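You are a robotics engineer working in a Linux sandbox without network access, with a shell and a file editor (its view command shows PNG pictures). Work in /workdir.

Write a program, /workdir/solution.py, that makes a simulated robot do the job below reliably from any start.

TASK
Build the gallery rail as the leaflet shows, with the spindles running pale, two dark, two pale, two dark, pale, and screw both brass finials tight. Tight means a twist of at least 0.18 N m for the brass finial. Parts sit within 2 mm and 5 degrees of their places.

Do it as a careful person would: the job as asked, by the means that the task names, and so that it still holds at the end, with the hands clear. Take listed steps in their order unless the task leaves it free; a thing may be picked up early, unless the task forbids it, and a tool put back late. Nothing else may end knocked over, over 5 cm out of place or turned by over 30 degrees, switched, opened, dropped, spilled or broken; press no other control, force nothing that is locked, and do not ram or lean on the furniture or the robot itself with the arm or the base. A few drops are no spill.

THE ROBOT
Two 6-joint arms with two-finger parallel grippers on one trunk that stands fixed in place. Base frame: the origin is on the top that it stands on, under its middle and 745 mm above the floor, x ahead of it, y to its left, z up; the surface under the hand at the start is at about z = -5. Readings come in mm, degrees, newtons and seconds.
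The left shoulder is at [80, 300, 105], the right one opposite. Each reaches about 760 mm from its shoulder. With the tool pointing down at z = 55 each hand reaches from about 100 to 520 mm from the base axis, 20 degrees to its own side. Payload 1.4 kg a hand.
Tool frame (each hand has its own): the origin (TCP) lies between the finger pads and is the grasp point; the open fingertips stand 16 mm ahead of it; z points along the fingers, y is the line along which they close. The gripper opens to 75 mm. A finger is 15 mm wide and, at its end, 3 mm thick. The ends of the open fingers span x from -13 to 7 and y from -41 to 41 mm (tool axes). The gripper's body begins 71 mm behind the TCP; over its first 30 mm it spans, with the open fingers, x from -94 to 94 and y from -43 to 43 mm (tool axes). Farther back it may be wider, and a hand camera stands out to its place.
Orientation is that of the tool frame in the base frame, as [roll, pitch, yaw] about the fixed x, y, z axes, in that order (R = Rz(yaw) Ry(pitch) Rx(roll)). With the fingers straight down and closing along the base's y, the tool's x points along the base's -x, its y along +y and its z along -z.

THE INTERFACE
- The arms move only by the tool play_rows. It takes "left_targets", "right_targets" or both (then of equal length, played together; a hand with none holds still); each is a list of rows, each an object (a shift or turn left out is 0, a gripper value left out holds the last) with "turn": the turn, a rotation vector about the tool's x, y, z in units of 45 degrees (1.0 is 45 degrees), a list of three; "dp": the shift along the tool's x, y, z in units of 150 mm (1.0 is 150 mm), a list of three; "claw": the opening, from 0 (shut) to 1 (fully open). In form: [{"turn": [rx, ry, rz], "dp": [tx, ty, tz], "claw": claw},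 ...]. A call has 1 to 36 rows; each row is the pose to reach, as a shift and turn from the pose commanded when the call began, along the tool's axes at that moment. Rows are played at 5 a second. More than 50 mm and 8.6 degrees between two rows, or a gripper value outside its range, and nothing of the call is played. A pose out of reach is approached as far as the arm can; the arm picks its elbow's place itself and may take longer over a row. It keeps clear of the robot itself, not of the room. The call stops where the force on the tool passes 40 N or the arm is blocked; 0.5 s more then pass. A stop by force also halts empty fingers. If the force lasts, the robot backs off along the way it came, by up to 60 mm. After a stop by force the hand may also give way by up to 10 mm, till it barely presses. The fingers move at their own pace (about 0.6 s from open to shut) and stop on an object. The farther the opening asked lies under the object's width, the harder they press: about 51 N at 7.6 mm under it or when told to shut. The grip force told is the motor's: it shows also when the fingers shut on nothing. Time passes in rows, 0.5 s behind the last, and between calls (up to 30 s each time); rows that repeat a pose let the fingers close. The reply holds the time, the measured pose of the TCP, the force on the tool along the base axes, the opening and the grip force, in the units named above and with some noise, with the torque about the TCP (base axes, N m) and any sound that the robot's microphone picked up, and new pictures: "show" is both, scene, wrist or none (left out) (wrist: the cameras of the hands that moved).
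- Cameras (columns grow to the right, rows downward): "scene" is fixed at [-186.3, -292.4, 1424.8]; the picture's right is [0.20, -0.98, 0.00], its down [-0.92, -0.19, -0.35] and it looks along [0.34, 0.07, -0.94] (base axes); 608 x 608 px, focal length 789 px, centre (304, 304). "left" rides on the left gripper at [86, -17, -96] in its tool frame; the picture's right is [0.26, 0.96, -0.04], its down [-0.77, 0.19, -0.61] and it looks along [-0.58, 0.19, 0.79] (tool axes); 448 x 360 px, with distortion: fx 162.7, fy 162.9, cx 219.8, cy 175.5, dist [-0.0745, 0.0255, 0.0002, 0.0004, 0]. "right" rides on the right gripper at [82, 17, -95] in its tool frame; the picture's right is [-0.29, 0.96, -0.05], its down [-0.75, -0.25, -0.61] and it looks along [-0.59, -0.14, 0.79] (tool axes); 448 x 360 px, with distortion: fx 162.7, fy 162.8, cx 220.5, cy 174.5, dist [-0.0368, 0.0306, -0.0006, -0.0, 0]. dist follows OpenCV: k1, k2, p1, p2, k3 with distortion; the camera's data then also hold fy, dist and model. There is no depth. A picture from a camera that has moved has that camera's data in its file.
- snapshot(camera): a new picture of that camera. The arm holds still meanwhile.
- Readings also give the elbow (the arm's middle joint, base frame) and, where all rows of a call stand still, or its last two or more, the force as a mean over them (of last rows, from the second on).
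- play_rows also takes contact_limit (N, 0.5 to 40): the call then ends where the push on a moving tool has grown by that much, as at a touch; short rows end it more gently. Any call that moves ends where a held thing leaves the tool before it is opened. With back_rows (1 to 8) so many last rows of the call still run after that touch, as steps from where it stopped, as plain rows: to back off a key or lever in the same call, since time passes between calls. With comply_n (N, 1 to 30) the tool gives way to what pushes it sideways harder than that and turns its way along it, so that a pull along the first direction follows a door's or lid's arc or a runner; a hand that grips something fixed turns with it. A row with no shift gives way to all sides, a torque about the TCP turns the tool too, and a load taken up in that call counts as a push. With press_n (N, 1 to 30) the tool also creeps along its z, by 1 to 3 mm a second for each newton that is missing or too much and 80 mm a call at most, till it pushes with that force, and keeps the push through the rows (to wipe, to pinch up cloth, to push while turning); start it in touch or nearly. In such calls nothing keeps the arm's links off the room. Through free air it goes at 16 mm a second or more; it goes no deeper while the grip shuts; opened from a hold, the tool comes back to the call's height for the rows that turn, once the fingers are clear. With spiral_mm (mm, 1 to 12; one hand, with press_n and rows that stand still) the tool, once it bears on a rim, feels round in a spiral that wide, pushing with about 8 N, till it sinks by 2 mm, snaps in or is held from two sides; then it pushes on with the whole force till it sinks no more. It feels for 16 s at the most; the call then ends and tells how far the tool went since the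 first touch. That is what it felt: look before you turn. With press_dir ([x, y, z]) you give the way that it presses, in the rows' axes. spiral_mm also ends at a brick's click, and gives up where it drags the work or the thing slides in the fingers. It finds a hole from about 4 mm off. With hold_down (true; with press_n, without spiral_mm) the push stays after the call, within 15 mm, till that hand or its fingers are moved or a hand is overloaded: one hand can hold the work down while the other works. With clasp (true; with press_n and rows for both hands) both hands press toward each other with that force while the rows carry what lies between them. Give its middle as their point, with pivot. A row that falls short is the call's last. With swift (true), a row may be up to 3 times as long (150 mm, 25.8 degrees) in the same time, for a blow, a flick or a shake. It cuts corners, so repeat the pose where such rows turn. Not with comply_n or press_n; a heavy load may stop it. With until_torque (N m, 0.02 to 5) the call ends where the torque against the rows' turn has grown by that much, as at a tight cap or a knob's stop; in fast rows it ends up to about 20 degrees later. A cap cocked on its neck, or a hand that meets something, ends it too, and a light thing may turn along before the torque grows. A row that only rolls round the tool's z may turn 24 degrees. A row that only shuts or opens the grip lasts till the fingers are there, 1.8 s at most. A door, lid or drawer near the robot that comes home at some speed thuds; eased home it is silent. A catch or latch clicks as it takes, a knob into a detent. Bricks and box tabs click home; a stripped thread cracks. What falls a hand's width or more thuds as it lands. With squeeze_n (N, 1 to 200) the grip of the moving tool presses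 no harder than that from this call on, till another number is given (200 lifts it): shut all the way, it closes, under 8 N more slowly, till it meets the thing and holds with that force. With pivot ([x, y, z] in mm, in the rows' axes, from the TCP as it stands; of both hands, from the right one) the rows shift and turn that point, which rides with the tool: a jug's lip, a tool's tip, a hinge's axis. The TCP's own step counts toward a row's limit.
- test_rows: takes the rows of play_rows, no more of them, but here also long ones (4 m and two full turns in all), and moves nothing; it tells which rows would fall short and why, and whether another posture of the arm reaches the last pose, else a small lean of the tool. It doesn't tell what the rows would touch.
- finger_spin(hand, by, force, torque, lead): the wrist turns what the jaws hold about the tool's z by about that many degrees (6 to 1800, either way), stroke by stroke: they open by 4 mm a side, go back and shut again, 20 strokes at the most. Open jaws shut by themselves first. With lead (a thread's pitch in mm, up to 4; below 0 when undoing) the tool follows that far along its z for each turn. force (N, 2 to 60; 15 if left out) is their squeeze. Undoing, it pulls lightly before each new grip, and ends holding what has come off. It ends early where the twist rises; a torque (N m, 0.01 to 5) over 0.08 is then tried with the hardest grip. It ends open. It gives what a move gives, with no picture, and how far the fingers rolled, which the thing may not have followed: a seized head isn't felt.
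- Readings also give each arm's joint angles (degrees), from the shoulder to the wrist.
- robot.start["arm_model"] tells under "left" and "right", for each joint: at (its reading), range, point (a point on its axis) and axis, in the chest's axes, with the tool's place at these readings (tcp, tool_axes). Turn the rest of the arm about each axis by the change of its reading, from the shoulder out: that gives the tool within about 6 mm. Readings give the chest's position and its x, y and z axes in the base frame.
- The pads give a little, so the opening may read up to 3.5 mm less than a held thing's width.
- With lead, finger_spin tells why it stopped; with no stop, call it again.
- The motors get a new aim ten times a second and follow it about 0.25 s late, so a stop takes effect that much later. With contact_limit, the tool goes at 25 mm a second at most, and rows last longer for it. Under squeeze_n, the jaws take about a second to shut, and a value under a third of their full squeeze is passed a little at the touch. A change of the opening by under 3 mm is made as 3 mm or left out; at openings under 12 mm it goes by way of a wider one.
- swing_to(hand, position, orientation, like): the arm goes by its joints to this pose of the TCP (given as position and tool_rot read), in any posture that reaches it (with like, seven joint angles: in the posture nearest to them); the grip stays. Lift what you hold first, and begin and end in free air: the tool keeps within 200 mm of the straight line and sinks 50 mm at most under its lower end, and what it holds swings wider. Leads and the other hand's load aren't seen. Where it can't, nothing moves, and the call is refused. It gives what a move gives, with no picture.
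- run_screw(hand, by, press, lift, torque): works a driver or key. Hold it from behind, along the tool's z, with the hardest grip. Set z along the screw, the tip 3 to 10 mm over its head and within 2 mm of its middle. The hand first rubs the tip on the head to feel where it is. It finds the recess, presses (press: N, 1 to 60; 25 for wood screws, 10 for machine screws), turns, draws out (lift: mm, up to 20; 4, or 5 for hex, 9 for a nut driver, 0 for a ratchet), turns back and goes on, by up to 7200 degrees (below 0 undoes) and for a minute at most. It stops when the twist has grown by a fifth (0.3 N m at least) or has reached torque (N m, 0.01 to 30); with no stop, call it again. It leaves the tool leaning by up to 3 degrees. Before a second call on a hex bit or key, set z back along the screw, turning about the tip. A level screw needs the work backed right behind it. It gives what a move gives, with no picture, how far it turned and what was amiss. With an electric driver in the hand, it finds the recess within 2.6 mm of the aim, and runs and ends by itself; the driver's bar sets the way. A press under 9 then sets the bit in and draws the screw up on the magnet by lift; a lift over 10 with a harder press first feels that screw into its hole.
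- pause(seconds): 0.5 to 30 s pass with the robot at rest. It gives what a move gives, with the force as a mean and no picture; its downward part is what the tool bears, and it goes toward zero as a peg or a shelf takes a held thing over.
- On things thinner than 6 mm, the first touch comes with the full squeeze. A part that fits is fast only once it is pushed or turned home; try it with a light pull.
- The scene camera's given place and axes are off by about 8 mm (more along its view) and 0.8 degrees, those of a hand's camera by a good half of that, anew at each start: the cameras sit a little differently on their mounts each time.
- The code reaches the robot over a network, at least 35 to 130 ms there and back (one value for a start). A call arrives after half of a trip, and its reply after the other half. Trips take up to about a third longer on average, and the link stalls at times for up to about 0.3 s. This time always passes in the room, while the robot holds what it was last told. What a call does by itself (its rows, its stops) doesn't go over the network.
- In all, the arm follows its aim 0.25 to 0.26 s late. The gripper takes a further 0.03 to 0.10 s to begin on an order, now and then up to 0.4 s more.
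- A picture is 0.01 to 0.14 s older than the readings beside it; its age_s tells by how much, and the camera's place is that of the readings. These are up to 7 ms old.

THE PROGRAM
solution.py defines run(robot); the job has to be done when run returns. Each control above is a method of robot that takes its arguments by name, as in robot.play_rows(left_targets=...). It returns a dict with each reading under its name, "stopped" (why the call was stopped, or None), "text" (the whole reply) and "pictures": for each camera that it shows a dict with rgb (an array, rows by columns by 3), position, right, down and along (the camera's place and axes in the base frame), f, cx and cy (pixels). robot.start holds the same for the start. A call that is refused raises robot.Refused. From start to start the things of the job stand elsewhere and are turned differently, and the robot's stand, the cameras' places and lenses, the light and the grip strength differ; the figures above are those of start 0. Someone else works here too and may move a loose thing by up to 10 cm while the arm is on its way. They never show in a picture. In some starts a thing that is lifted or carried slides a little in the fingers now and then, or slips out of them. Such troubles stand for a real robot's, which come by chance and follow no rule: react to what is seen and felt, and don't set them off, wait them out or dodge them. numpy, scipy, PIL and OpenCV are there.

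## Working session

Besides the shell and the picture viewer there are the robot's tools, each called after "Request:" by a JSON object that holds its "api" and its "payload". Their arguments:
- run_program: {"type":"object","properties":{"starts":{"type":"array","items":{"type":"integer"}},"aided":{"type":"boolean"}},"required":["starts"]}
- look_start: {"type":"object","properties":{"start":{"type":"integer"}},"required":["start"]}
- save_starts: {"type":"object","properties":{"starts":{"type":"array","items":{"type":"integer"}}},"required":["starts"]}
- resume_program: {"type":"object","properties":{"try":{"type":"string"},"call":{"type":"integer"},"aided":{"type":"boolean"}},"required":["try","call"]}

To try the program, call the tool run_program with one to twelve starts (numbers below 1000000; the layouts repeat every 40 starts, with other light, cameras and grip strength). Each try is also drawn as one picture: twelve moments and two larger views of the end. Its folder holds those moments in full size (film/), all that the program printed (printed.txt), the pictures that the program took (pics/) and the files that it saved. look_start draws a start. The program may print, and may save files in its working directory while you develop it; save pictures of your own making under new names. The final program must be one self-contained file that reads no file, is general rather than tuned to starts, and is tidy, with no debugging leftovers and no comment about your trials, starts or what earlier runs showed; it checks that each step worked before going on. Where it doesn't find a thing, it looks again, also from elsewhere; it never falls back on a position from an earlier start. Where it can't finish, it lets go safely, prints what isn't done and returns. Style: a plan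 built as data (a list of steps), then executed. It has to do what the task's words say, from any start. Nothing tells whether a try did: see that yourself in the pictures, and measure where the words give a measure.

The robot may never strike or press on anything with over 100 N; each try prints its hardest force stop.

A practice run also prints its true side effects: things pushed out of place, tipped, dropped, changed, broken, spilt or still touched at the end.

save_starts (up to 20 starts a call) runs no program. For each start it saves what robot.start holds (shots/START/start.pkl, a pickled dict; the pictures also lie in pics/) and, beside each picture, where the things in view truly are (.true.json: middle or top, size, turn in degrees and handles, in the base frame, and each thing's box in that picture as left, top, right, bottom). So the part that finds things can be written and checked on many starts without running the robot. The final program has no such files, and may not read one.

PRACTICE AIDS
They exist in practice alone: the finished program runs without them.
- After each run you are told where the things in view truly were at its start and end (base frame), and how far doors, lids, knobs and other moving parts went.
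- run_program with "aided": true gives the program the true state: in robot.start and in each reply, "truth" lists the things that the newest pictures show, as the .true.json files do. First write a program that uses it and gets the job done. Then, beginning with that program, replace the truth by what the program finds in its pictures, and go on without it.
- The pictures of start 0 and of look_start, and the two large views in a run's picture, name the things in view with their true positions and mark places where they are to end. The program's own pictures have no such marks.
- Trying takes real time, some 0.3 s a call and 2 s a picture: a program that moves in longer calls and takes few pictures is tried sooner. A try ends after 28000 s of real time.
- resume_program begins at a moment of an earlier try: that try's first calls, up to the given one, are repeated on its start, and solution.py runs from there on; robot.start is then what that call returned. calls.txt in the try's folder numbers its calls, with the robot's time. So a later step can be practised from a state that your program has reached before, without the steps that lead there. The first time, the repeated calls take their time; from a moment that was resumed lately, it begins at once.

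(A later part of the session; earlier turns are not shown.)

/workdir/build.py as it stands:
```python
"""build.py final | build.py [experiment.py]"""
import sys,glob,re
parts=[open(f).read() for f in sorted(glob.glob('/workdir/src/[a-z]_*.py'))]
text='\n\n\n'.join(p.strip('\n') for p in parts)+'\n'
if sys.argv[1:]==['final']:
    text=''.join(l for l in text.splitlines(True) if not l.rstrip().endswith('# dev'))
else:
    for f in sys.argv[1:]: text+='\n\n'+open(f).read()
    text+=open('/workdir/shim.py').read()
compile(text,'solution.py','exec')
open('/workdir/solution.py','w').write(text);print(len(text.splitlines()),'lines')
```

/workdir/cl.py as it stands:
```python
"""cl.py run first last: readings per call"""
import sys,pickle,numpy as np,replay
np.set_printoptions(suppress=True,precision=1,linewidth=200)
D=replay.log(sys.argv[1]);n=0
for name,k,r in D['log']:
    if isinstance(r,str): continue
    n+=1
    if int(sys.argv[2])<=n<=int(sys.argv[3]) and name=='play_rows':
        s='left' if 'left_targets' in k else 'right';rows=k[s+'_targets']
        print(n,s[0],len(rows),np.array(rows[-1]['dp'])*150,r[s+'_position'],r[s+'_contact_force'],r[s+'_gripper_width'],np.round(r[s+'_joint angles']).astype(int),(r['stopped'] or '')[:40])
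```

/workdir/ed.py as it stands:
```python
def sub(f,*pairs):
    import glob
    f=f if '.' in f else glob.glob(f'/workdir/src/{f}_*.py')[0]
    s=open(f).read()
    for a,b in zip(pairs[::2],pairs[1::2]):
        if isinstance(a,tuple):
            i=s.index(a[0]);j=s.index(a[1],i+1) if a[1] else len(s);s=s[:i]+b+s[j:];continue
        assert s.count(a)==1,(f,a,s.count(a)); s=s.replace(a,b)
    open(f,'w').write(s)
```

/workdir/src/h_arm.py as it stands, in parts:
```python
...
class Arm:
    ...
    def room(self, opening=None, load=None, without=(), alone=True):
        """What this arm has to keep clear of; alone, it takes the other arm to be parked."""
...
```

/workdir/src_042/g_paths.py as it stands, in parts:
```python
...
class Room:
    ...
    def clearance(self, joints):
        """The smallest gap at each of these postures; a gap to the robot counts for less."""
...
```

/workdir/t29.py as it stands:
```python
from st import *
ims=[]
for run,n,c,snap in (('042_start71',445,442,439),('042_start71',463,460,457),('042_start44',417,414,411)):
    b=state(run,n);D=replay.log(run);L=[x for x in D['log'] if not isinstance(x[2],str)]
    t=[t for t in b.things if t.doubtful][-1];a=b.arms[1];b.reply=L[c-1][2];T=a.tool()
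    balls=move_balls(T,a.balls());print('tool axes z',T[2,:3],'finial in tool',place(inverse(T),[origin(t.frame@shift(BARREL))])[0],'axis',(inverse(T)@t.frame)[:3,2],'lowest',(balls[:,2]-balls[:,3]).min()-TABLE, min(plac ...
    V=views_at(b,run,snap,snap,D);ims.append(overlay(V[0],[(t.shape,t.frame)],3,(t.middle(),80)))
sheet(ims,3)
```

```bash
cd /workdir && python cl.py 043_start58 399 407; python cl.py 043_start58 417 417; python cl.py 043_start52 428 433; sed -i "s/for run,n,c,snap in .*/for run,n,c,snap in eval(sys.argv[1]):/" t29.py; python t29.py "(('043_start58',408,405,402),('043_start58',419,417,418))"; cat src/g_paths.py
```

```text
399 r 35 [ 85.8  36.  240.8] [500.3, -14.9, 65.8] [-4.2, -1.3, -1.0] 49.0 [23 48  0 55 63 74 84] 
401 r 3 [-4.6  1.1 29. ] [507.0, -9.7, 38.1] [-4.6, -1.7, -0.9] 49.0 [23 52  0 54 61 74 84] 
403 r 3 [ 1.2 -0.2 24.3] [508.9, -0.4, 20.4] [2.8, -0.7, 3.3] 49.0 [24 54  0 56 57 74 85] 
404 r 1 [-0.1 -0.8  1.8] [508.9, -0.4, 20.1] [0.7, -0.6, 3.8] 49.0 [24 54  0 56 57 74 85] 
405 r 1 [-0.  -0.8  1.8] [508.8, -0.3, 20.0] [-2.2, -2.4, 2.1] 49.0 [24 54  0 56 57 74 85] 
406 r 2 [ 0.9  2.  -5.7] [509.3, -0.1, 20.6] [-0.1, -0.8, -0.6] 49.0 [24 54  0 55 57 74 85] 
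407 r 3 [0. 0. 0.] [509.2, -0.1, 20.5] [-0.2, -0.3, 0.2] 49.0 [24 54  0 55 57 74 85] 
417 r 8 [138.1 307.3 -24.7] [418.6, -287.2, 66.2] [3.3, 2.0, 0.3] 36.0 [ 16  17   0 103  60 106 -99] 
428 r 1 [ -0.2   0.1 -11.5] [296.2, -29.0, 143.2] [0.6, 2.0, 0.2] 37.9 [ 75  33   0  86  88 144 -58] 
431 l 23 [ 322.7 -288.1 -358.7] [148.1, 537.0, 193.6] [1.7, 1.3, 1.4] 74.7 [-70   0   0  88  84  90   0] 
432 r 36 [ 76.2 509.6 229.7] [210.8, -584.0, 84.3] [2.9, -2.3, 0.6] 49.0 [-50   8   0 108  59 127  73] 
433 r 3 [-19.9 -39.6  40.8] [154.7, -590.8, 66.1] [0.4, -0.8, 0.1] 49.0 [-62   6   0 113  58 122  83] 
tool axes z [ 0.26  0.27 -0.93] finial in tool [-1.12 -2.16 13.68] axis [-0.96  0.   -0.28] lowest 2.0993809388945657 1.3226437539958518 [('finial', 10)]
[402 0s] right board 56 1.0 [-0.02 -0.01 -0.   -0.09 -0.15  0.05] 0.1
tool axes z [ 0.28  0.   -0.96] finial in tool [ 0.78  1.62 57.95] axis [-0.96 -0.01 -0.28] lowest 52.7024877734699 52.22480614637615 []

# ----------------------------------------------------------------------------- finding ways

SWEEP = np.array([6.0, 6, 6, 3.5, 3, 2.5])      # about how far a degree of each joint moves the hand
JOINT_RESERVE = np.array([3.0, 3, 22, 3, 12, 3])
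ROBOT_GAP, TRAVEL_GAP = 35.0, 18.0


class Trouble(Exception):
    """A step cannot go on as planned."""


def joint_room(joints):
    """How many degrees the joints have left before one of them is into its reserve."""
    return np.minimum(joints - JOINT_LOW - JOINT_RESERVE, JOINT_HIGH - np.minimum(JOINT_RESERVE, 12) - joints).min(-1)


def in_range(joints, reserve=0.0):
    return joint_room(joints) >= reserve


def effort(start, end):
    return norm((end - start) * SWEEP)


def stretch(start, end, spacing=10.0):
    return np.linspace(start, end, int(effort(start, end) / spacing) + 2)


@dataclass
class Room:
    """What one arm has to keep clear of."""
    side: int
    stand: np.ndarray           # the frame in which its joints are reckoned
    carried: np.ndarray         # balls that cover the hand and its load, in the tool frame
    boxes: list
    robot: np.ndarray           # balls that cover the rest of the robot
    floor: float                # how low it may come beyond its own foot

    def clearance(self, joints):
        """The smallest gap at each of these postures; a gap to the robot counts for less."""
        balls = arm_balls(self.side, self.stand, joints, self.carried)
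        trunk, links = len(LINK_BALLS[0]), sum(map(len, LINK_BALLS))
        own, balls = balls[:, :trunk + len(LINK_BALLS[1])], balls[:, trunk:]
        centres, radii = balls[..., :3], balls[..., 3]
        gaps = centres[..., 2] - radii - np.where(np.arange(radii.shape[1]) < 2, TABLE, self.floor)
        for part in self.boxes:
            near = centres[..., 2] - radii < part.corners()[:, 2].max() + 2 * TRAVEL_GAP
            gaps[near] = np.minimum(gaps[near], part.distance(centres[near]) - radii[near])
        bulky = balls[:, radii[0] > 8]
        others = (cdist(bulky[..., :3].reshape(-1, 3), self.robot[:, :3]) - self.robot[:, 3]).min(1)
        others = (others.reshape(len(balls), -1) - bulky[..., 3]).min(1)
        hand = balls[:, links - trunk:][:, self.carried[:, 3] > 8]
        itself = (norm(hand[:, :, None, :3] - own[:, None, :, :3]) - hand[:, :, None, 3] - own[:, None, :, 3]).min((1, 2))
        return np.minimum(gaps.min(1), np.minimum(others, itself) - ROBOT_GAP + TRAVEL_GAP)

    def way(self, start, goal):
        """Postures that lead from one to the other through free air; it may be tight near both ends."""
        ends = np.array([start, goal])
        tight = self.clearance(ends) - 1

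        def free_part(one, other):
            path = stretch(one, other)
            needed = np.minimum((tight + 0.12 * effort(ends, path[:, None])).min(1), TRAVEL_GAP)
            return path[:np.append(self.clearance(path) < needed, True).argmax()], len(path)

        def free(one, other):
            path, length = free_part(one, other)
            return len(path) == length

        def grow(tree, target):
            branch = min(tree, key=lambda branch: effort(branch[-1], target))
            path, length = free_part(branch[-1], target)
            if len(path) > 2 or len(path) == length:
                tree.append(branch + [path[-1 if len(path) == length else -2]])
            return len(path) == length

        trees = [[start]], [[goal]]
        for number in range(400):
            one, other = trees[number % 2], trees[1 - number % 2]
            if number:
                target = start + RANDOM.random() * (goal - start) + RANDOM.normal(size=6) * min(8 + number / 2, 45)
                grow(one, np.clip(target, JOINT_LOW + JOINT_RESERVE, JOINT_HIGH - np.minimum(JOINT_RESERVE, 12)))
            if grow(other, one[-1][-1]):
                return shortened(trees[0][-1] + trees[1][-1][::-1][1:], free)
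        raise Trouble("there is no free way for the arm")


def shortened(corners, free):
    for _ in range(25 * (len(corners) > 2)):
        first, last = np.sort(RANDOM.integers(len(corners) - 1, size=2))
        one, other = (corners[index] + RANDOM.random() * (corners[index + 1] - corners[index]) for index in (first, last))
        if first < last and free(one, other):
            corners = corners[:first + 1] + [one, other] + corners[last + 1:]
    return np.vstack([stretch(one, other, 5.0) for one, other in zip(corners, corners[1:])])
```

View /workdir/v/a.png

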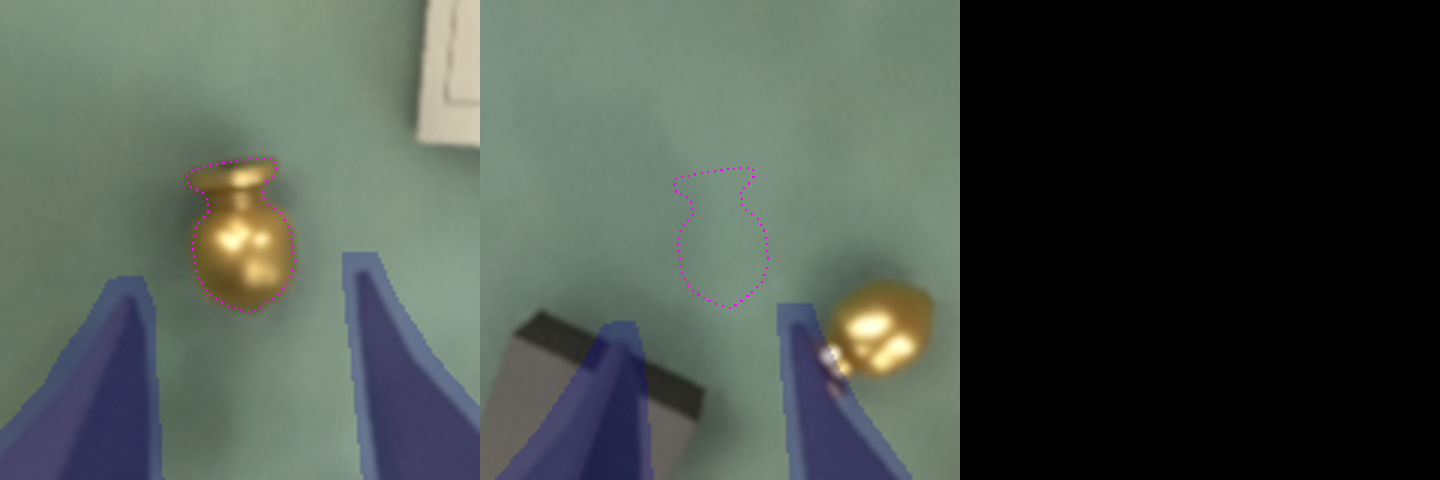

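```bash
cd /workdir && cat > /tmp/e.py <<'E'
from ed import sub
sub('l','''    gaps = [min(arm.room(opening, without=[thing]).clearance(postures).min(), 6) for opening in openings]
    return openings[np.argmax(gaps + openings / 5)]''','''    gaps = [arm.room(opening, without=[thing]).clearance(postures).min() for opening in openings]
    return openings[np.argmax(np.minimum(gaps, 6) + 4 * np.minimum(gaps, 0) + openings / 5)]''')
E
PYTHONPATH=/workdir python /tmp/e.py; python build.py; python ck.py 043 2>&1 | tail -5
```

```text
2658 lines
043_start50 awwaawwa off 1.0 tilt 0
043_start52 awwaawwa off 1.1 tilt 0
043_start53 wwaawwaa off 263.6 tilt 91
043_start55 awwaawwa off 1.1 tilt 0
043_start58 awwaawwa off 1.1 tilt 0
```

Request:
{"api": "run_program", "payload": {"starts": [46,53,59,62,63,64], "aided": true}}

```text
start 46: the program ran to its end; ended at 1142 s after 653 calls; force stops 0; side effects: none; picture: runs/044_start46/film.png
truly, at the start (base frame, mm): ash spindle middle [485.0, 250.0, 46.0], turned -146.0 degrees; walnut spindle middle [398.0, 237.0, 46.0], turned -120.0 degrees; walnut spindle middle [406.0, 187.0, 46.0], turned 132.0 degrees; ash spindle middle [449.0, 194.0, 46.0], turned 101.0 degrees; ash spindle middle [441.0, 244.0, 46.0], turned 104.0 degrees; walnut spindle middle [492.0, 201.0, 46.0], turned -82.0 degrees; walnut spindle middle [354.0, 230.0, 46.0], turned -43.0 degrees; ash spindle middle [362.0, 181.0, 46.0], turned 96.0 degrees; gallery post middle [207.0, -174.0, 34.0], turned 62.0 degrees; gallery post middle [321.0, -448.0, 34.0], turned -53.0 degrees; top rail middle [500.0, -170.0, 4.0], turned -76.0 degrees; brass finial middle [238.0, -243.0, 9.0], turned -99.0 degrees; brass finial middle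 [265.0, -370.0, 9.0], turned 141.0 degrees; spindle block middle [423.0, 216.0, 8.0], turned -81.0 degrees; post block middle [425.0, -477.0, 8.0], turned 70.0 degrees; gallery rail leaflet middle [667.0, -151.0, 128.0], turned -83.0 degrees
truly, at the end (base frame, mm): gallery post middle [327.0, 65.0, 45.0], turned 97.0 degrees; gallery post middle [367.0, -293.0, 45.0], turned 6.0 degrees; top rail middle [347.0, -114.0, 92.0], turned 97.0 degrees; brass finial middle [327.0, 65.0, 117.0], turned -145.0 degrees; brass finial middle [367.0, -293.0, 117.0], turned 168.0 degrees; post block middle [425.0, -477.0, 8.0], turned 70.0 degrees; spindle block middle [422.0, 216.0, 8.0], turned -81.0 degrees
The gallery rail is built and both finials are tight.

start 53: the program ran to its end; ended at 1116 s after 604 calls; force stops 0; side effects: none; picture: runs/044_start53/film.png
truly, at the start (base frame, mm): ash spindle middle [296.0, 187.0, 43.0], turned -176.0 degrees; walnut spindle middle [306.0, 138.0, 43.0], turned 8.0 degrees; walnut spindle middle [263.0, 130.0, 43.0], turned 119.0 degrees; ash spindle middle [219.0, 121.0, 43.0], turned 109.0 degrees; ash spindle middle [176.0, 113.0, 43.0], turned -44.0 degrees; walnut spindle middle [210.0, 170.0, 43.0], turned -72.0 degrees; walnut spindle middle [253.0, 179.0, 43.0], turned 122.0 degrees; ash spindle middle [166.0, 162.0, 43.0], turned 135.0 degrees; gallery post middle [545.0, -394.0, 31.0], turned -92.0 degrees; gallery post middle [329.0, -520.0, 31.0], turned 0.0 degrees; top rail middle [518.0, -163.0, 1.0], turned -81.0 degrees; brass finial middle [628.0, -430.0, 6.0], turned 157.0 degrees; brass finial middle [359.0, -341.0, 6.0], turned -9.0 degrees; spindle block middle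 [236.0, 150.0, 5.0], turned -79.0 degrees; post block middle [524.0, -529.0, 5.0], turned -103.0 degrees; gallery rail leaflet middle [680.0, -153.0, 126.0], turned -83.0 degrees
truly, at the end (base frame, mm): ash spindle middle [340.0, -27.0, 47.0], turned 114.0 degrees; walnut spindle middle [348.0, -67.0, 47.0], turned -24.0 degrees; walnut spindle middle [356.0, -106.0, 47.0], turned 78.0 degrees; ash spindle middle [364.0, -145.0, 47.0], turned 153.0 degrees; ash spindle middle [373.0, -184.0, 47.0], turned -132.0 degrees; walnut spindle middle [389.0, -263.0, 47.0], turned -147.0 degrees; walnut spindle middle [381.0, -223.0, 47.0], turned 48.0 degrees; ash spindle middle [397.0, -302.0, 47.0], turned 76.0 degrees; gallery post middle [332.0, 12.0, 42.0], turned -78.0 degrees; gallery post middle [405.0, -341.0, 42.0], turned 101.0 degrees; top rail middle [369.0, -165.0, 89.0], turned -78.0 degrees; brass finial middle [405.0, -341.0, 114.0], turned 146.0 degrees; brass finial middle [332.0, 12.0, 114.0], turned 174.0 degrees; spindle block middle [236.0, 150.0, 5.0], turned -79.0 degrees; post block middle [524.0, -529.0, 5.0], turned -103.0 degrees
The gallery rail is built and both finials are tight.

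start 59: the program ran to its end; ended at 1429 s after 810 calls; force stops 0; side effects: none; picture: runs/044_start59/film.png
truly, at the start (base frame, mm): ash spindle middle [397.0, 213.0, 47.0], turned -168.0 degrees; walnut spindle middle [355.0, 200.0, 47.0], turned 72.0 degrees; walnut spindle middle [271.0, 175.0, 47.0], turned -156.0 degrees; ash spindle middle [313.0, 187.0, 47.0], turned 131.0 degrees; ash spindle middle [383.0, 261.0, 47.0], turned 131.0 degrees; walnut spindle middle [341.0, 248.0, 47.0], turned -20.0 degrees; walnut spindle middle [299.0, 235.0, 47.0], turned 107.0 degrees; ash spindle middle [256.0, 223.0, 47.0], turned 3.0 degrees; gallery post middle [352.0, -486.0, 35.0], turned 168.0 degrees; gallery post middle [229.0, -446.0, 35.0], turned 24.0 degrees; top rail middle [235.0, -178.0, 5.0], turned 82.0 degrees; brass finial middle [457.0, -268.0, 10.0], turned 24.0 degrees; brass finial middle [464.0, -377.0, 10.0], turned 78.0 degrees; spindle block middle [327.0, 218.0, 9.0], turned -73.0 degrees; post block middle [439.0, -512.0, 9.0], turned -72.0 degrees; gallery rail leaflet middle [630.0, 6.0, 129.0], turned -79.0 degrees
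truly, at the end (base frame, mm): ash spindle middle [340.0, -264.0, 51.0], turned 132.0 degrees; walnut spindle middle [339.0, -224.0, 51.0], turned -7.0 degrees; walnut spindle middle [339.0, -184.0, 51.0], turned 160.0 degrees; ash spindle middle [338.0, -144.0, 51.0], turned 42.0 degrees; ash spindle middle [334.0, 16.0, 51.0], turned 60.0 degrees; walnut spindle middle [335.0, -24.0, 51.0], turned -79.0 degrees; walnut spindle middle [336.0, -64.0, 51.0], turned 44.0 degrees; ash spindle middle [337.0, -104.0, 51.0], turned -68.0 degrees; gallery post middle [341.0, -304.0, 46.0], turned 0.0 degrees; gallery post middle [334.0, 56.0, 46.0], turned 91.0 degrees; top rail middle [337.0, -125.0, 93.0], turned 91.0 degrees; brass finial middle [341.0, -304.0, 118.0], turned 76.0 degrees; brass finial middle [334.0, 56.0, 118.0], turned -111.0 degrees; post block middle [439.0, -512.0, 9.0], turned -72.0 degrees; spindle block middle [326.0, 218.0, 9.0], turned -74.0 degrees
Trying to set the right post on its rod: the post does not show where it was put.
Trying to set the right post on its rod: the fingers did not close squarely on the post.
Trying to put the right finial on its rod: the finial slipped out of the fingers.
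The gallery rail is built and both finials are tight.

start 62: the program ran to its end; ended at 1146 s after 622 calls; force stops 1, the hardest at 40 N; side effects: none; picture: runs/044_start62/film.png
truly, at the start (base frame, mm): ash spindle middle [283.0, 156.0, 46.0], turned -68.0 degrees; walnut spindle middle [371.0, 147.0, 46.0], turned 1.0 degrees; walnut spindle middle [409.0, 92.0, 46.0], turned 41.0 degrees; ash spindle middle [322.0, 102.0, 46.0], turned 2.0 degrees; ash spindle middle [365.0, 97.0, 46.0], turned 118.0 degrees; walnut spindle middle [414.0, 142.0, 46.0], turned 81.0 degrees; walnut spindle middle [327.0, 151.0, 46.0], turned 122.0 degrees; ash spindle middle [278.0, 107.0, 46.0], turned 175.0 degrees; gallery post middle [240.0, -563.0, 34.0], turned 26.0 degrees; gallery post middle [263.0, -666.0, 34.0], turned 157.0 degrees; top rail middle [430.0, -168.0, 4.0], turned -74.0 degrees; brass finial middle [289.0, -597.0, 9.0], turned 6.0 degrees; brass finial middle [196.0, -415.0, 9.0], turned 173.0 degrees; spindle block middle [346.0, 124.0, 8.0], turned -96.0 degrees; gallery rail leaflet middle [619.0, -204.0, 129.0], turned -87.0 degrees; post block middle [420.0, -614.0, 8.0], turned -49.0 degrees
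truly, at the end (base frame, mm): ash spindle middle [277.0, -88.0, 50.0], turned -147.0 degrees; walnut spindle middle [289.0, -288.0, 50.0], turned -145.0 degrees; walnut spindle middle [291.0, -328.0, 50.0], turned -81.0 degrees; ash spindle middle [286.0, -248.0, 50.0], turned -53.0 degrees; ash spindle middle [293.0, -367.0, 50.0], turned -9.0 degrees; walnut spindle middle [279.0, -128.0, 50.0], turned 38.0 degrees; walnut spindle middle [281.0, -168.0, 50.0], turned 50.0 degrees; ash spindle middle [284.0, -208.0, 50.0], turned 125.0 degrees; gallery post middle [274.0, -48.0, 45.0], turned -177.0 degrees; gallery post middle [296.0, -408.0, 45.0], turned -177.0 degrees; top rail middle [285.0, -228.0, 92.0], turned -87.0 degrees; brass finial middle [274.0, -48.0, 117.0], turned 124.0 degrees; brass finial middle [296.0, -407.0, 117.0], turned 122.0 degrees; post block middle [420.0, -614.0, 8.0], turned -49.0 degrees
Trying to lay the top rail on: the rail does not show where it was put.
The gallery rail is built and both finials are tight.

start 63: the program ran to its end; ended at 1110 s after 599 calls; force stops 0; side effects: none; picture: runs/044_start63/film.png
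truly, at the start (base frame, mm): ash spindle middle [450.0, 357.0, 47.0], turned -88.0 degrees; walnut spindle middle [449.0, 291.0, 47.0], turned 95.0 degrees; walnut spindle middle [481.0, 261.0, 47.0], turned 59.0 degrees; ash spindle middle [417.0, 321.0, 47.0], turned 88.0 degrees; ash spindle middle [515.0, 298.0, 47.0], turned 107.0 degrees; walnut spindle middle [483.0, 328.0, 47.0], turned -21.0 degrees; walnut spindle middle [384.0, 350.0, 47.0], turned -75.0 degrees; ash spindle middle [418.0, 387.0, 47.0], turned 10.0 degrees; gallery post middle [455.0, -234.0, 36.0], turned -172.0 degrees; gallery post middle [302.0, -409.0, 36.0], turned 17.0 degrees; top rail middle [171.0, -11.0, 5.0], turned -84.0 degrees; brass finial middle [364.0, -295.0, 10.0], turned -141.0 degrees; brass finial middle [265.0, -207.0, 10.0], turned 113.0 degrees; spindle block middle [450.0, 324.0, 9.0], turned -133.0 degrees; post block middle [472.0, -385.0, 9.0], turned -132.0 degrees; gallery rail leaflet middle [644.0, -69.0, 130.0], turned -82.0 degrees
truly, at the end (base frame, mm): ash spindle middle [323.0, -16.0, 52.0], turned -176.0 degrees; walnut spindle middle [327.0, -96.0, 52.0], turned 47.0 degrees; walnut spindle middle [319.0, 63.0, 51.0], turned -4.0 degrees; ash spindle middle [332.0, -176.0, 52.0], turned 14.0 degrees; ash spindle middle [317.0, 104.0, 52.0], turned 36.0 degrees; walnut spindle middle [321.0, 24.0, 52.0], turned -95.0 degrees; walnut spindle middle [329.0, -136.0, 52.0], turned -118.0 degrees; ash spindle middle [325.0, -56.0, 51.0], turned -90.0 degrees; gallery post middle [334.0, -216.0, 47.0], turned -175.0 degrees; gallery post middle [315.0, 144.0, 47.0], turned 95.0 degrees; top rail middle [324.0, -37.0, 93.0], turned -87.0 degrees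; brass finial middle [334.0, -216.0, 118.0], turned 123.0 degrees; brass finial middle [315.0, 144.0, 118.0], turned 19.0 degrees; post block middle [472.0, -385.0, 9.0], turned -132.0 degrees; spindle block middle [449.0, 324.0, 9.0], turned -132.0 degrees
Trying to put the left finial on its rod: the finial slipped out of the fingers.
The gallery rail is built and both finials are tight.

start 64: the program ran to its end; ended at 1155 s after 662 calls; force stops 0; side effects: none; picture: runs/044_start64/film.png
truly, at the start (base frame, mm): ash spindle middle [469.0, 68.0, 42.0], turned -31.0 degrees; walnut spindle middle [512.0, 79.0, 42.0], turned -156.0 degrees; walnut spindle middle [427.0, 56.0, 42.0], turned 121.0 degrees; ash spindle middle [384.0, 45.0, 42.0], turned -60.0 degrees; ash spindle middle [457.0, 116.0, 42.0], turned -116.0 degrees; walnut spindle middle [499.0, 127.0, 42.0], turned -159.0 degrees; walnut spindle middle [414.0, 105.0, 42.0], turned -80.0 degrees; ash spindle middle [372.0, 93.0, 42.0], turned 112.0 degrees; gallery post middle [220.0, -728.0, 30.0], turned 0.0 degrees; gallery post middle [288.0, -499.0, 30.0], turned -18.0 degrees; top rail middle [468.0, -181.0, 0.0], turned -98.0 degrees; brass finial middle [178.0, -303.0, 5.0], turned 77.0 degrees; brass finial middle [151.0, -447.0, 5.0], turned 172.0 degrees; gallery rail leaflet middle [635.0, -263.0, 125.0], turned -91.0 degrees; spindle block middle [442.0, 86.0, 4.0], turned -75.0 degrees; post block middle [398.0, -574.0, 22.0], turned -86.0 degrees
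truly, at the end (base frame, mm): ash spindle middle [297.0, -264.0, 46.0], turned -10.0 degrees; walnut spindle middle [294.0, -303.0, 46.0], turned 125.0 degrees; walnut spindle middle [309.0, -144.0, 46.0], turned 173.0 degrees; ash spindle middle [313.0, -104.0, 46.0], turned -88.0 degrees; ash spindle middle [286.0, -383.0, 46.0], turned 148.0 degrees; walnut spindle middle [290.0, -343.0, 46.0], turned -160.0 degrees; walnut spindle middle [305.0, -184.0, 46.0], turned -46.0 degrees; ash spindle middle [301.0, -224.0, 46.0], turned 137.0 degrees; gallery post middle [317.0, -64.0, 41.0], turned 175.0 degrees; gallery post middle [283.0, -423.0, 41.0], turned -5.0 degrees; top rail middle [299.0, -243.0, 88.0], turned -95.0 degrees; brass finial middle [317.0, -64.0, 113.0], turned -87.0 degrees; brass finial middle [283.0, -423.0, 113.0], turned -21.0 degrees; post block middle [398.0, -574.0, 22.0], turned -86.0 degrees
Trying to put the right finial on its rod: the finial does not show where it was.
The gallery rail is built and both finials are tight.
```

```bash
cd /workdir && ls && wc -l src/*.py && cat build.py && cat sm && cat tr
```

```text
build.py
cal1.pkl
cal1.py
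cal2.pkl
cal2.py
cal3.py
cal4.py
cal5.py
ck.py
cl.py
db.pkl
db0.pkl
dev.py
drops.pkl
drops.py
ed.py
exp
fin.pkl
fin1.py
fin2.py
fin3.py
fin4.py
fin5.py
fin_res.pkl
fins.pkl
fins.py
finstat.py
lint.py
lst.py
mkdb.py
mkdb2.py
mkfits.py
mkresume.py
pics
plantest.py
posts.pkl
posts.py
rails.pkl
rails.py
replay.py
rod1.py
runs
rv.py
rv2.py
seated.pkl
sh1.py
shim.py
shots
sm
solution.py
spins.pkl
spins.py
src
src_026
src_035
src_036
src_042
st.py
start0
t.py
t10.py
t11.py
t12.py
t13.py
t14.py
t15.py
t16.py
t17.py
t18.py
t19.py
t2.py
t20.py
t21.py
t22.py
t23.py
t24.py
t25.py
t26.py
t27.py
t28.py
t29.py
t3.py
t30.py
t31.py
t32.py
t33.py
t34.py
t35.py
t36.py
t37.py
t38.py
t39.py
t4.py
t40.py
t5.py
t6.py
t7.py
t8.py
t9.py
tl.py
tr
v
    20 src/a_head.py
   153 src/b_geometry.py
   117 src/c_kinematics.py
    33 src/cam0.py
   167 src/d_shapes.py
   315 src/e_views.py
   111 src/f_calibration.py
    30 src/fit0.py
    95 src/g_paths.py
   273 src/h_arm.py
   308 src/i_survey.py
   207 src/j_routes.py
   156 src/k_sight.py
    34 src/kin0.py
   191 src/l_skills.py
   105 src/m_screwing.py
   227 src/n_recovery.py
   124 src/o_plan.py
  2666 total
"""build.py final | build.py [experiment.py]"""
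import sys,glob,re
parts=[open(f).read() for f in sorted(glob.glob('/workdir/src/[a-z]_*.py'))]
text='\n\n\n'.join(p.strip('\n') for p in parts)+'\n'
if sys.argv[1:]==['final']:
    text=''.join(l for l in text.splitlines(True) if not l.rstrip().endswith('# dev'))
else:
    for f in sys.argv[1:]: text+='\n\n'+open(f).read()
    text+=open('/workdir/shim.py').read()
compile(text,'solution.py','exec')
open('/workdir/solution.py','w').write(text);print(len(text.splitlines()),'lines')
#!/bin/bash
# sm RUN: summary of each try
for d in /workdir/runs/$1_*; do echo "== $(basename $d) calls $(wc -l < $d/calls.txt) pecks $(grep -c PECK $d/trace.txt) routes $(grep -c route $d/trace.txt): $(tail -1 $d/printed.txt | cut -c1-70)"
grep -E "TROUBLE|heard|Error|passed its limit" $d/trace.txt | sed -E 's/^\[([0-9]+) [0-9]+s\]/\1/; s/STATE TROUBLE//' | cut -c1-90 | head -${2:-12}; done
#!/bin/bash
# tr run first last [grep pattern] [width]
awk -v a=$2 -v b=$3 '{n=substr($1,2)+0} n>=a && n<=b' /workdir/runs/$1/trace.txt | grep -E "${4:-.}" | grep -vE "${NOT:-t board|   \?}" | sed -E 's/ +/ /g; s/\[ /[/g; s/ \]/]/g; s/([0-9]\.[0-9])[0-9]( |\])/\1\2/3g; s/^\[([0-9]+) [0-9]+s\]/\1/' | cut -c1-${5:-150}
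```

```bash
cd /workdir && ./sm 044 | cut -c1-220 | head -80
```

```text
== 044_start46 calls 653 pecks 17 routes 13: The gallery rail is built and both finials are tight.
== 044_start53 calls 604 pecks 13 routes 14: The gallery rail is built and both finials are tight.
== 044_start59 calls 810 pecks 14 routes 16: The gallery rail is built and both finials are tight.
165  the post does not show where it was put 315
224  the fingers did not close squarely on the post 368
629 REPLY heard: thud
629  the finial slipped out of the fingers 479
== 044_start62 calls 622 pecks 15 routes 15: The gallery rail is built and both finials are tight.
400  the rail does not show where it was put 389
558 REPLY stopped in row 3 (right hand): the force on the tool passed its limit at 40 N (t
== 044_start63 calls 599 pecks 13 routes 15: The gallery rail is built and both finials are tight.
403  the finial slipped out of the fingers 398
== 044_start64 calls 662 pecks 19 routes 14: The gallery rail is built and both finials are tight.
518  the finial does not show where it was 438
```

Request:
{"api": "run_program", "payload": {"starts": [65,66,67,68,70,73], "aided": true}}

```text
start 65: the program ran to its end; ended at 1147 s after 617 calls; force stops 0; side effects: none; picture: runs/045_start65/film.png
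truly, at the start (base frame, mm): ash spindle middle [538.0, 216.0, 41.0], turned -9.0 degrees; walnut spindle middle [422.0, 297.0, 41.0], turned -137.0 degrees; walnut spindle middle [410.0, 249.0, 41.0], turned -81.0 degrees; ash spindle middle [496.0, 227.0, 41.0], turned -89.0 degrees; ash spindle middle [453.0, 238.0, 41.0], turned 143.0 degrees; walnut spindle middle [550.0, 265.0, 41.0], turned 17.0 degrees; walnut spindle middle [508.0, 276.0, 41.0], turned -165.0 degrees; ash spindle middle [465.0, 286.0, 41.0], turned 26.0 degrees; gallery post middle [398.0, -397.0, 29.0], turned 90.0 degrees; gallery post middle [343.0, -410.0, 29.0], turned 95.0 degrees; top rail middle [494.0, -143.0, -1.0], turned -90.0 degrees; brass finial middle [294.0, -65.0, 4.0], turned 18.0 degrees; brass finial middle [185.0, -130.0, 4.0], turned 131.0 degrees; spindle block middle [480.0, 257.0, 3.0], turned -104.0 degrees; post block middle [500.0, -439.0, 3.0], turned -114.0 degrees; gallery rail leaflet middle [645.0, -118.0, 123.0], turned -84.0 degrees
truly, at the end (base frame, mm): ash spindle middle [347.0, -117.0, 45.0], turned -69.0 degrees; walnut spindle middle [356.0, -197.0, 45.0], turned -144.0 degrees; walnut spindle middle [334.0, 2.0, 45.0], turned -137.0 degrees; ash spindle middle [330.0, 42.0, 45.0], turned -161.0 degrees; ash spindle middle [342.0, -78.0, 45.0], turned 98.0 degrees; walnut spindle middle [351.0, -157.0, 45.0], turned -40.0 degrees; walnut spindle middle [338.0, -38.0, 45.0], turned 135.0 degrees; ash spindle middle [360.0, -237.0, 45.0], turned -46.0 degrees; gallery post middle [364.0, -276.0, 40.0], turned 96.0 degrees; gallery post middle [326.0, 82.0, 40.0], turned -175.0 degrees; top rail middle [345.0, -98.0, 87.0], turned -84.0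 degrees; brass finial middle [364.0, -276.0, 112.0], turned -102.0 degrees; brass finial middle [325.0, 82.0, 112.0], turned -101.0 degrees; post block middle [500.0, -439.0, 3.0], turned -114.0 degrees
The gallery rail is built and both finials are tight.

start 66: the program ran to its end; ended at 1065 s after 582 calls; force stops 0; side effects: none; picture: runs/045_start66/film.png
truly, at the start (base frame, mm): ash spindle middle [372.0, 379.0, 44.0], turned 23.0 degrees; walnut spindle middle [384.0, 314.0, 44.0], turned 55.0 degrees; walnut spindle middle [411.0, 349.0, 44.0], turned 17.0 degrees; ash spindle middle [358.0, 279.0, 44.0], turned -171.0 degrees; ash spindle middle [331.0, 244.0, 44.0], turned 122.0 degrees; walnut spindle middle [345.0, 344.0, 44.0], turned 3.0 degrees; walnut spindle middle [291.0, 275.0, 44.0], turned 92.0 degrees; ash spindle middle [318.0, 310.0, 44.0], turned -14.0 degrees; gallery post middle [177.0, -74.0, 32.0], turned 153.0 degrees; gallery post middle [393.0, -281.0, 32.0], turned -123.0 degrees; top rail middle [470.0, -77.0, 2.0], turned -80.0 degrees; brass finial middle [344.0, -320.0, 7.0], turned 156.0 degrees; brass finial middle [636.0, -315.0, 7.0], turned -54.0 degrees; spindle block middle [351.0, 312.0, 6.0], turned -38.0 degrees; post block middle [455.0, -429.0, 6.0], turned 67.0 degrees; gallery rail leaflet middle [621.0, -37.0, 126.0], turned -84.0 degrees
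truly, at the end (base frame, mm): ash spindle middle [313.0, 82.0, 48.0], turned -82.0 degrees; walnut spindle middle [328.0, 4.0, 48.0], turned -32.0 degrees; walnut spindle middle [321.0, 43.0, 48.0], turned -52.0 degrees; ash spindle middle [335.0, -36.0, 48.0], turned 115.0 degrees; ash spindle middle [342.0, -75.0, 48.0], turned 61.0 degrees; walnut spindle middle [357.0, -154.0, 48.0], turned -116.0 degrees; walnut spindle middle [349.0, -114.0, 48.0], turned -33.0 degrees; ash spindle middle [364.0, -193.0, 48.0], turned -77.0 degrees; gallery post middle [306.0, 122.0, 43.0], turned -170.0 degrees; gallery post middle [371.0, -232.0, 43.0], turned -79.0 degrees; top rail middle [339.0, -55.0, 90.0], turned -80.0 degrees; brass finial middle [306.0, 122.0, 115.0], turned -101.0 degrees; brass finial middle [371.0, -232.0, 115.0], turned -88.0 degrees; spindle block middle [350.0, 312.0, 6.0], turned -38.0 degrees; post block middle [455.0, -429.0, 6.0], turned 67.0 degrees
The gallery rail is built and both finials are tight.

start 67: the program ran to its end; ended at 1076 s after 604 calls; force stops 0; side effects: none; picture: runs/045_start67/film.png
truly, at the start (base frame, mm): ash spindle middle [365.0, 54.0, 46.0], turned -147.0 degrees; walnut spindle middle [230.0, 95.0, 46.0], turned 84.0 degrees; walnut spindle middle [234.0, 45.0, 46.0], turned -122.0 degrees; ash spindle middle [321.0, 51.0, 46.0], turned 56.0 degrees; ash spindle middle [318.0, 101.0, 46.0], turned -177.0 degrees; walnut spindle middle [274.0, 98.0, 46.0], turned -107.0 degrees; walnut spindle middle [278.0, 48.0, 46.0], turned -2.0 degrees; ash spindle middle [362.0, 104.0, 46.0], turned 105.0 degrees; gallery post middle [-23.0, -597.0, 34.0], turned -108.0 degrees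; gallery post middle [135.0, -664.0, 34.0], turned -29.0 degrees; top rail middle [401.0, -269.0, 4.0], turned -89.0 degrees; brass finial middle [199.0, -204.0, 9.0], turned -33.0 degrees; brass finial middle [162.0, -530.0, 9.0], turned 48.0 degrees; gallery rail leaflet middle [549.0, -413.0, 128.0], turned -104.0 degrees; spindle block middle [298.0, 74.0, 8.0], turned -86.0 degrees; post block middle [265.0, -626.0, 8.0], turned -142.0 degrees
truly, at the end (base frame, mm): ash spindle middle [253.0, -310.0, 50.0], turned 112.0 degrees; walnut spindle middle [268.0, -231.0, 50.0], turned 87.0 degrees; walnut spindle middle [246.0, -349.0, 50.0], turned 142.0 degrees; ash spindle middle [232.0, -428.0, 50.0], turned -91.0 degrees; ash spindle middle [282.0, -152.0, 50.0], turned -159.0 degrees; walnut spindle middle [275.0, -192.0, 50.0], turned -88.0 degrees; walnut spindle middle [239.0, -389.0, 50.0], turned -122.0 degrees; ash spindle middle [261.0, -270.0, 50.0], turned 108.0 degrees; gallery post middle [290.0, -113.0, 45.0], turned 80.0 degrees; gallery post middle [225.0, -467.0, 45.0], turned -10.0 degrees; top rail middle [257.0, -291.0, 92.0], turned -100.0 degrees; brass finial middle [289.0, -113.0, 117.0], turned -160.0 degrees; brass finial middle [224.0, -467.0, 117.0], turned 125.0 degrees; post block middle [265.0, -626.0, 8.0], turned -142.0 degrees; gallery rail leaflet middle [549.0, -413.0, 128.0], turned -104.0 degrees
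Trying to stand a pale spindle in hole 1: there is no free way for the arm.
Trying to stand a pale spindle in hole 1: there is no free way for the arm.
Trying to stand a pale spindle in hole 1: there is no free way for the arm.
The gallery rail is built and both finials are tight.

start 68: the program ran to its end; ended at 1056 s after 605 calls; force stops 0; side effects: none; picture: runs/045_start68/film.png
truly, at the start (base frame, mm): ash spindle middle [272.0, 561.0, 45.0], turned -33.0 degrees; walnut spindle middle [315.0, 550.0, 45.0], turned 2.0 degrees; walnut spindle middle [187.0, 582.0, 45.0], turned -154.0 degrees; ash spindle middle [242.0, 620.0, 45.0], turned -41.0 degrees; ash spindle middle [284.0, 609.0, 45.0], turned -116.0 degrees; walnut spindle middle [327.0, 599.0, 45.0], turned 44.0 degrees; walnut spindle middle [230.0, 571.0, 45.0], turned 53.0 degrees; ash spindle middle [199.0, 630.0, 45.0], turned -14.0 degrees; gallery post middle [199.0, 181.0, 34.0], turned 37.0 degrees; gallery post middle [155.0, -19.0, 34.0], turned 31.0 degrees; top rail middle [444.0, 242.0, 3.0], turned -100.0 degrees; brass finial middle [243.0, -184.0, 8.0], turned 167.0 degrees; brass finial middle [166.0, 33.0, 8.0], turned 14.0 degrees; post block middle [391.0, -159.0, 7.0], turned -145.0 degrees; gallery rail leaflet middle [606.0, 134.0, 128.0], turned -91.0 degrees; spindle block middle [257.0, 590.0, 7.0], turned -104.0 degrees
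truly, at the end (base frame, mm): ash spindle middle [309.0, 119.0, 49.0], turned -83.0 degrees; walnut spindle middle [325.0, 318.0, 49.0], turned -48.0 degrees; walnut spindle middle [313.0, 159.0, 49.0], turned 53.0 degrees; ash spindle middle [331.0, 398.0, 49.0], turned -113.0 degrees; ash spindle middle [319.0, 238.0, 49.0], turned -177.0 degrees; walnut spindle middle [328.0, 358.0, 49.0], turned 8.0 degrees; walnut spindle middle [316.0, 199.0, 49.0], turned -55.0 degrees; ash spindle middle [322.0, 278.0, 49.0], turned -96.0 degrees; gallery post middle [307.0, 79.0, 45.0], turned 86.0 degrees; gallery post middle [334.0, 438.0, 45.0], turned 86.0 degrees; top rail middle [321.0, 259.0, 91.0], turned -94.0 degrees; brass finial middle [307.0, 79.0, 116.0], turned -83.0 degrees; brass finial middle [334.0, 438.0, 116.0], turned -68.0 degrees; spindle block middle [257.0, 589.0, 7.0], turned -104.0 degrees; long divider middle [293.0, -898.0, 24.0], turned -4.0 degrees
The gallery rail is built and both finials are tight.

start 70: the program ran to its end; ended at 250 s after 105 calls; force stops 0; side effects: none; picture: runs/045_start70/film.png
truly, at the start (base frame, mm): ash spindle middle [199.0, 175.0, 43.0], turned 1.0 degrees; walnut spindle middle [275.0, 130.0, 43.0], turned 109.0 degrees; walnut spindle middle [313.0, 107.0, 43.0], turned 140.0 degrees; ash spindle middle [339.0, 150.0, 43.0], turned 40.0 degrees; ash spindle middle [301.0, 173.0, 43.0], turned 54.0 degrees; walnut spindle middle [237.0, 152.0, 43.0], turned 159.0 degrees; walnut spindle middle [263.0, 195.0, 43.0], turned 18.0 degrees; ash spindle middle [225.0, 218.0, 43.0], turned 71.0 degrees; gallery post middle [271.0, -95.0, 32.0], turned -43.0 degrees; gallery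 post middle [300.0, -475.0, 32.0], turned -174.0 degrees; top rail middle [489.0, -105.0, 1.0], turned -84.0 degrees; brass finial middle [460.0, -642.0, 6.0], turned 117.0 degrees; brass finial middle [303.0, -323.0, 6.0], turned -49.0 degrees; spindle block middle [269.0, 162.0, 5.0], turned -121.0 degrees; post block middle [508.0, -511.0, 5.0], turned 81.0 degrees; gallery rail leaflet middle [674.0, -109.0, 126.0], turned -81.0 degrees
truly, at the end (base frame, mm): ash spindle middle [199.0, 175.0, 43.0], turned 1.0 degrees; walnut spindle middle [275.0, 130.0, 43.0], turned 109.0 degrees; walnut spindle middle [313.0, 107.0, 43.0], turned 140.0 degrees; ash spindle middle [339.0, 150.0, 43.0], turned 40.0 degrees; ash spindle middle [301.0, 173.0, 43.0], turned 54.0 degrees; walnut spindle middle [237.0, 152.0, 43.0], turned 159.0 degrees; walnut spindle middle [263.0, 195.0, 43.0], turned 18.0 degrees; ash spindle middle [225.0, 218.0, 43.0], turned 71.0 degrees; gallery post middle [271.0, -95.0, 32.0], turned -43.0 degrees; gallery post middle [320.0, 12.0, 43.0], turned -78.0 degrees; top rail middle [489.0, -105.0, 1.0], turned -84.0 degrees; brass finial middle [460.0, -642.0, 6.0], turned 117.0 degrees; brass finial middle [303.0, -323.0, 6.0], turned -49.0 degrees; spindle block middle [269.0, 162.0, 5.0], turned -121.0 degrees; gallery rail leaflet middle [674.0, -109.0, 126.0], turned -81.0 degrees
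Trying to set the right post on its rod: there is no free way for the arm.
Trying to set the right post on its rod: there is no free way for the arm.
Trying to set the right post on its rod: there is no free way for the arm.
Trying to set the right post on its rod: there is no free way for the arm.
Trying to set the right post on its rod: there is no free way for the arm.
Trying to set the right post on its rod: there is no free way for the arm.
Trying to set the right post on its rod: there is no free way for the arm.
Not done: set the right post on its rod; stand a pale spindle in hole 1; stand a dark spindle in hole 2; stand a dark spindle in hole 3; stand a pale spindle in hole 4; stand a pale spindle in hole 5; stand a dark spindle in hole 6; stand a dark spindle in hole 7; stand a pale spindle in hole 8; check the row; lay the top rail on; put the left finial on its rod; put the right finial on its rod; screw the left finial tight; screw the right finial tight; take the hands clear.

start 73: the program ran to its end; ended at 1222 s after 684 calls; force stops 0; side effects: none; picture: runs/045_start73/film.png
truly, at the start (base frame, mm): ash spindle middle [488.0, 228.0, 47.0], turned 38.0 degrees; walnut spindle middle [461.0, 289.0, 47.0], turned 1.0 degrees; walnut spindle middle [377.0, 314.0, 47.0], turned -8.0 degrees; ash spindle middle [419.0, 301.0, 47.0], turned -25.0 degrees; ash spindle middle [446.0, 241.0, 47.0], turned 16.0 degrees; walnut spindle middle [503.0, 276.0, 47.0], turned -136.0 degrees; walnut spindle middle [404.0, 254.0, 47.0], turned 59.0 degrees; ash spindle middle [362.0, 266.0, 47.0], turned -72.0 degrees; gallery post middle [266.0, -448.0, 35.0], turned 45.0 degrees; gallery post middle [402.0, -579.0, 35.0],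 turned 101.0 degrees; top rail middle [437.0, -148.0, 5.0], turned -88.0 degrees; brass finial middle [246.0, -73.0, 10.0], turned -138.0 degrees; brass finial middle [434.0, -433.0, 10.0], turned -52.0 degrees; spindle block middle [433.0, 271.0, 9.0], turned -107.0 degrees; post block middle [338.0, -462.0, 9.0], turned -101.0 degrees; gallery rail leaflet middle [632.0, -93.0, 129.0], turned -95.0 degrees
truly, at the end (base frame, mm): gallery post middle [285.0, -262.0, 46.0], turned 83.0 degrees; gallery post middle [330.0, 96.0, 46.0], turned 173.0 degrees; top rail middle [307.0, -83.0, 93.0], turned -97.0 degrees; brass finial middle [286.0, -262.0, 118.0], turned 135.0 degrees; brass finial middle [330.0, 96.0, 118.0], turned 175.0 degrees; post block middle [341.0, -453.0, 9.0], turned -102.0 degrees; spindle block middle [431.0, 272.0, 9.0], turned -107.0 degrees
The gallery rail is built and both finials are tight.
```

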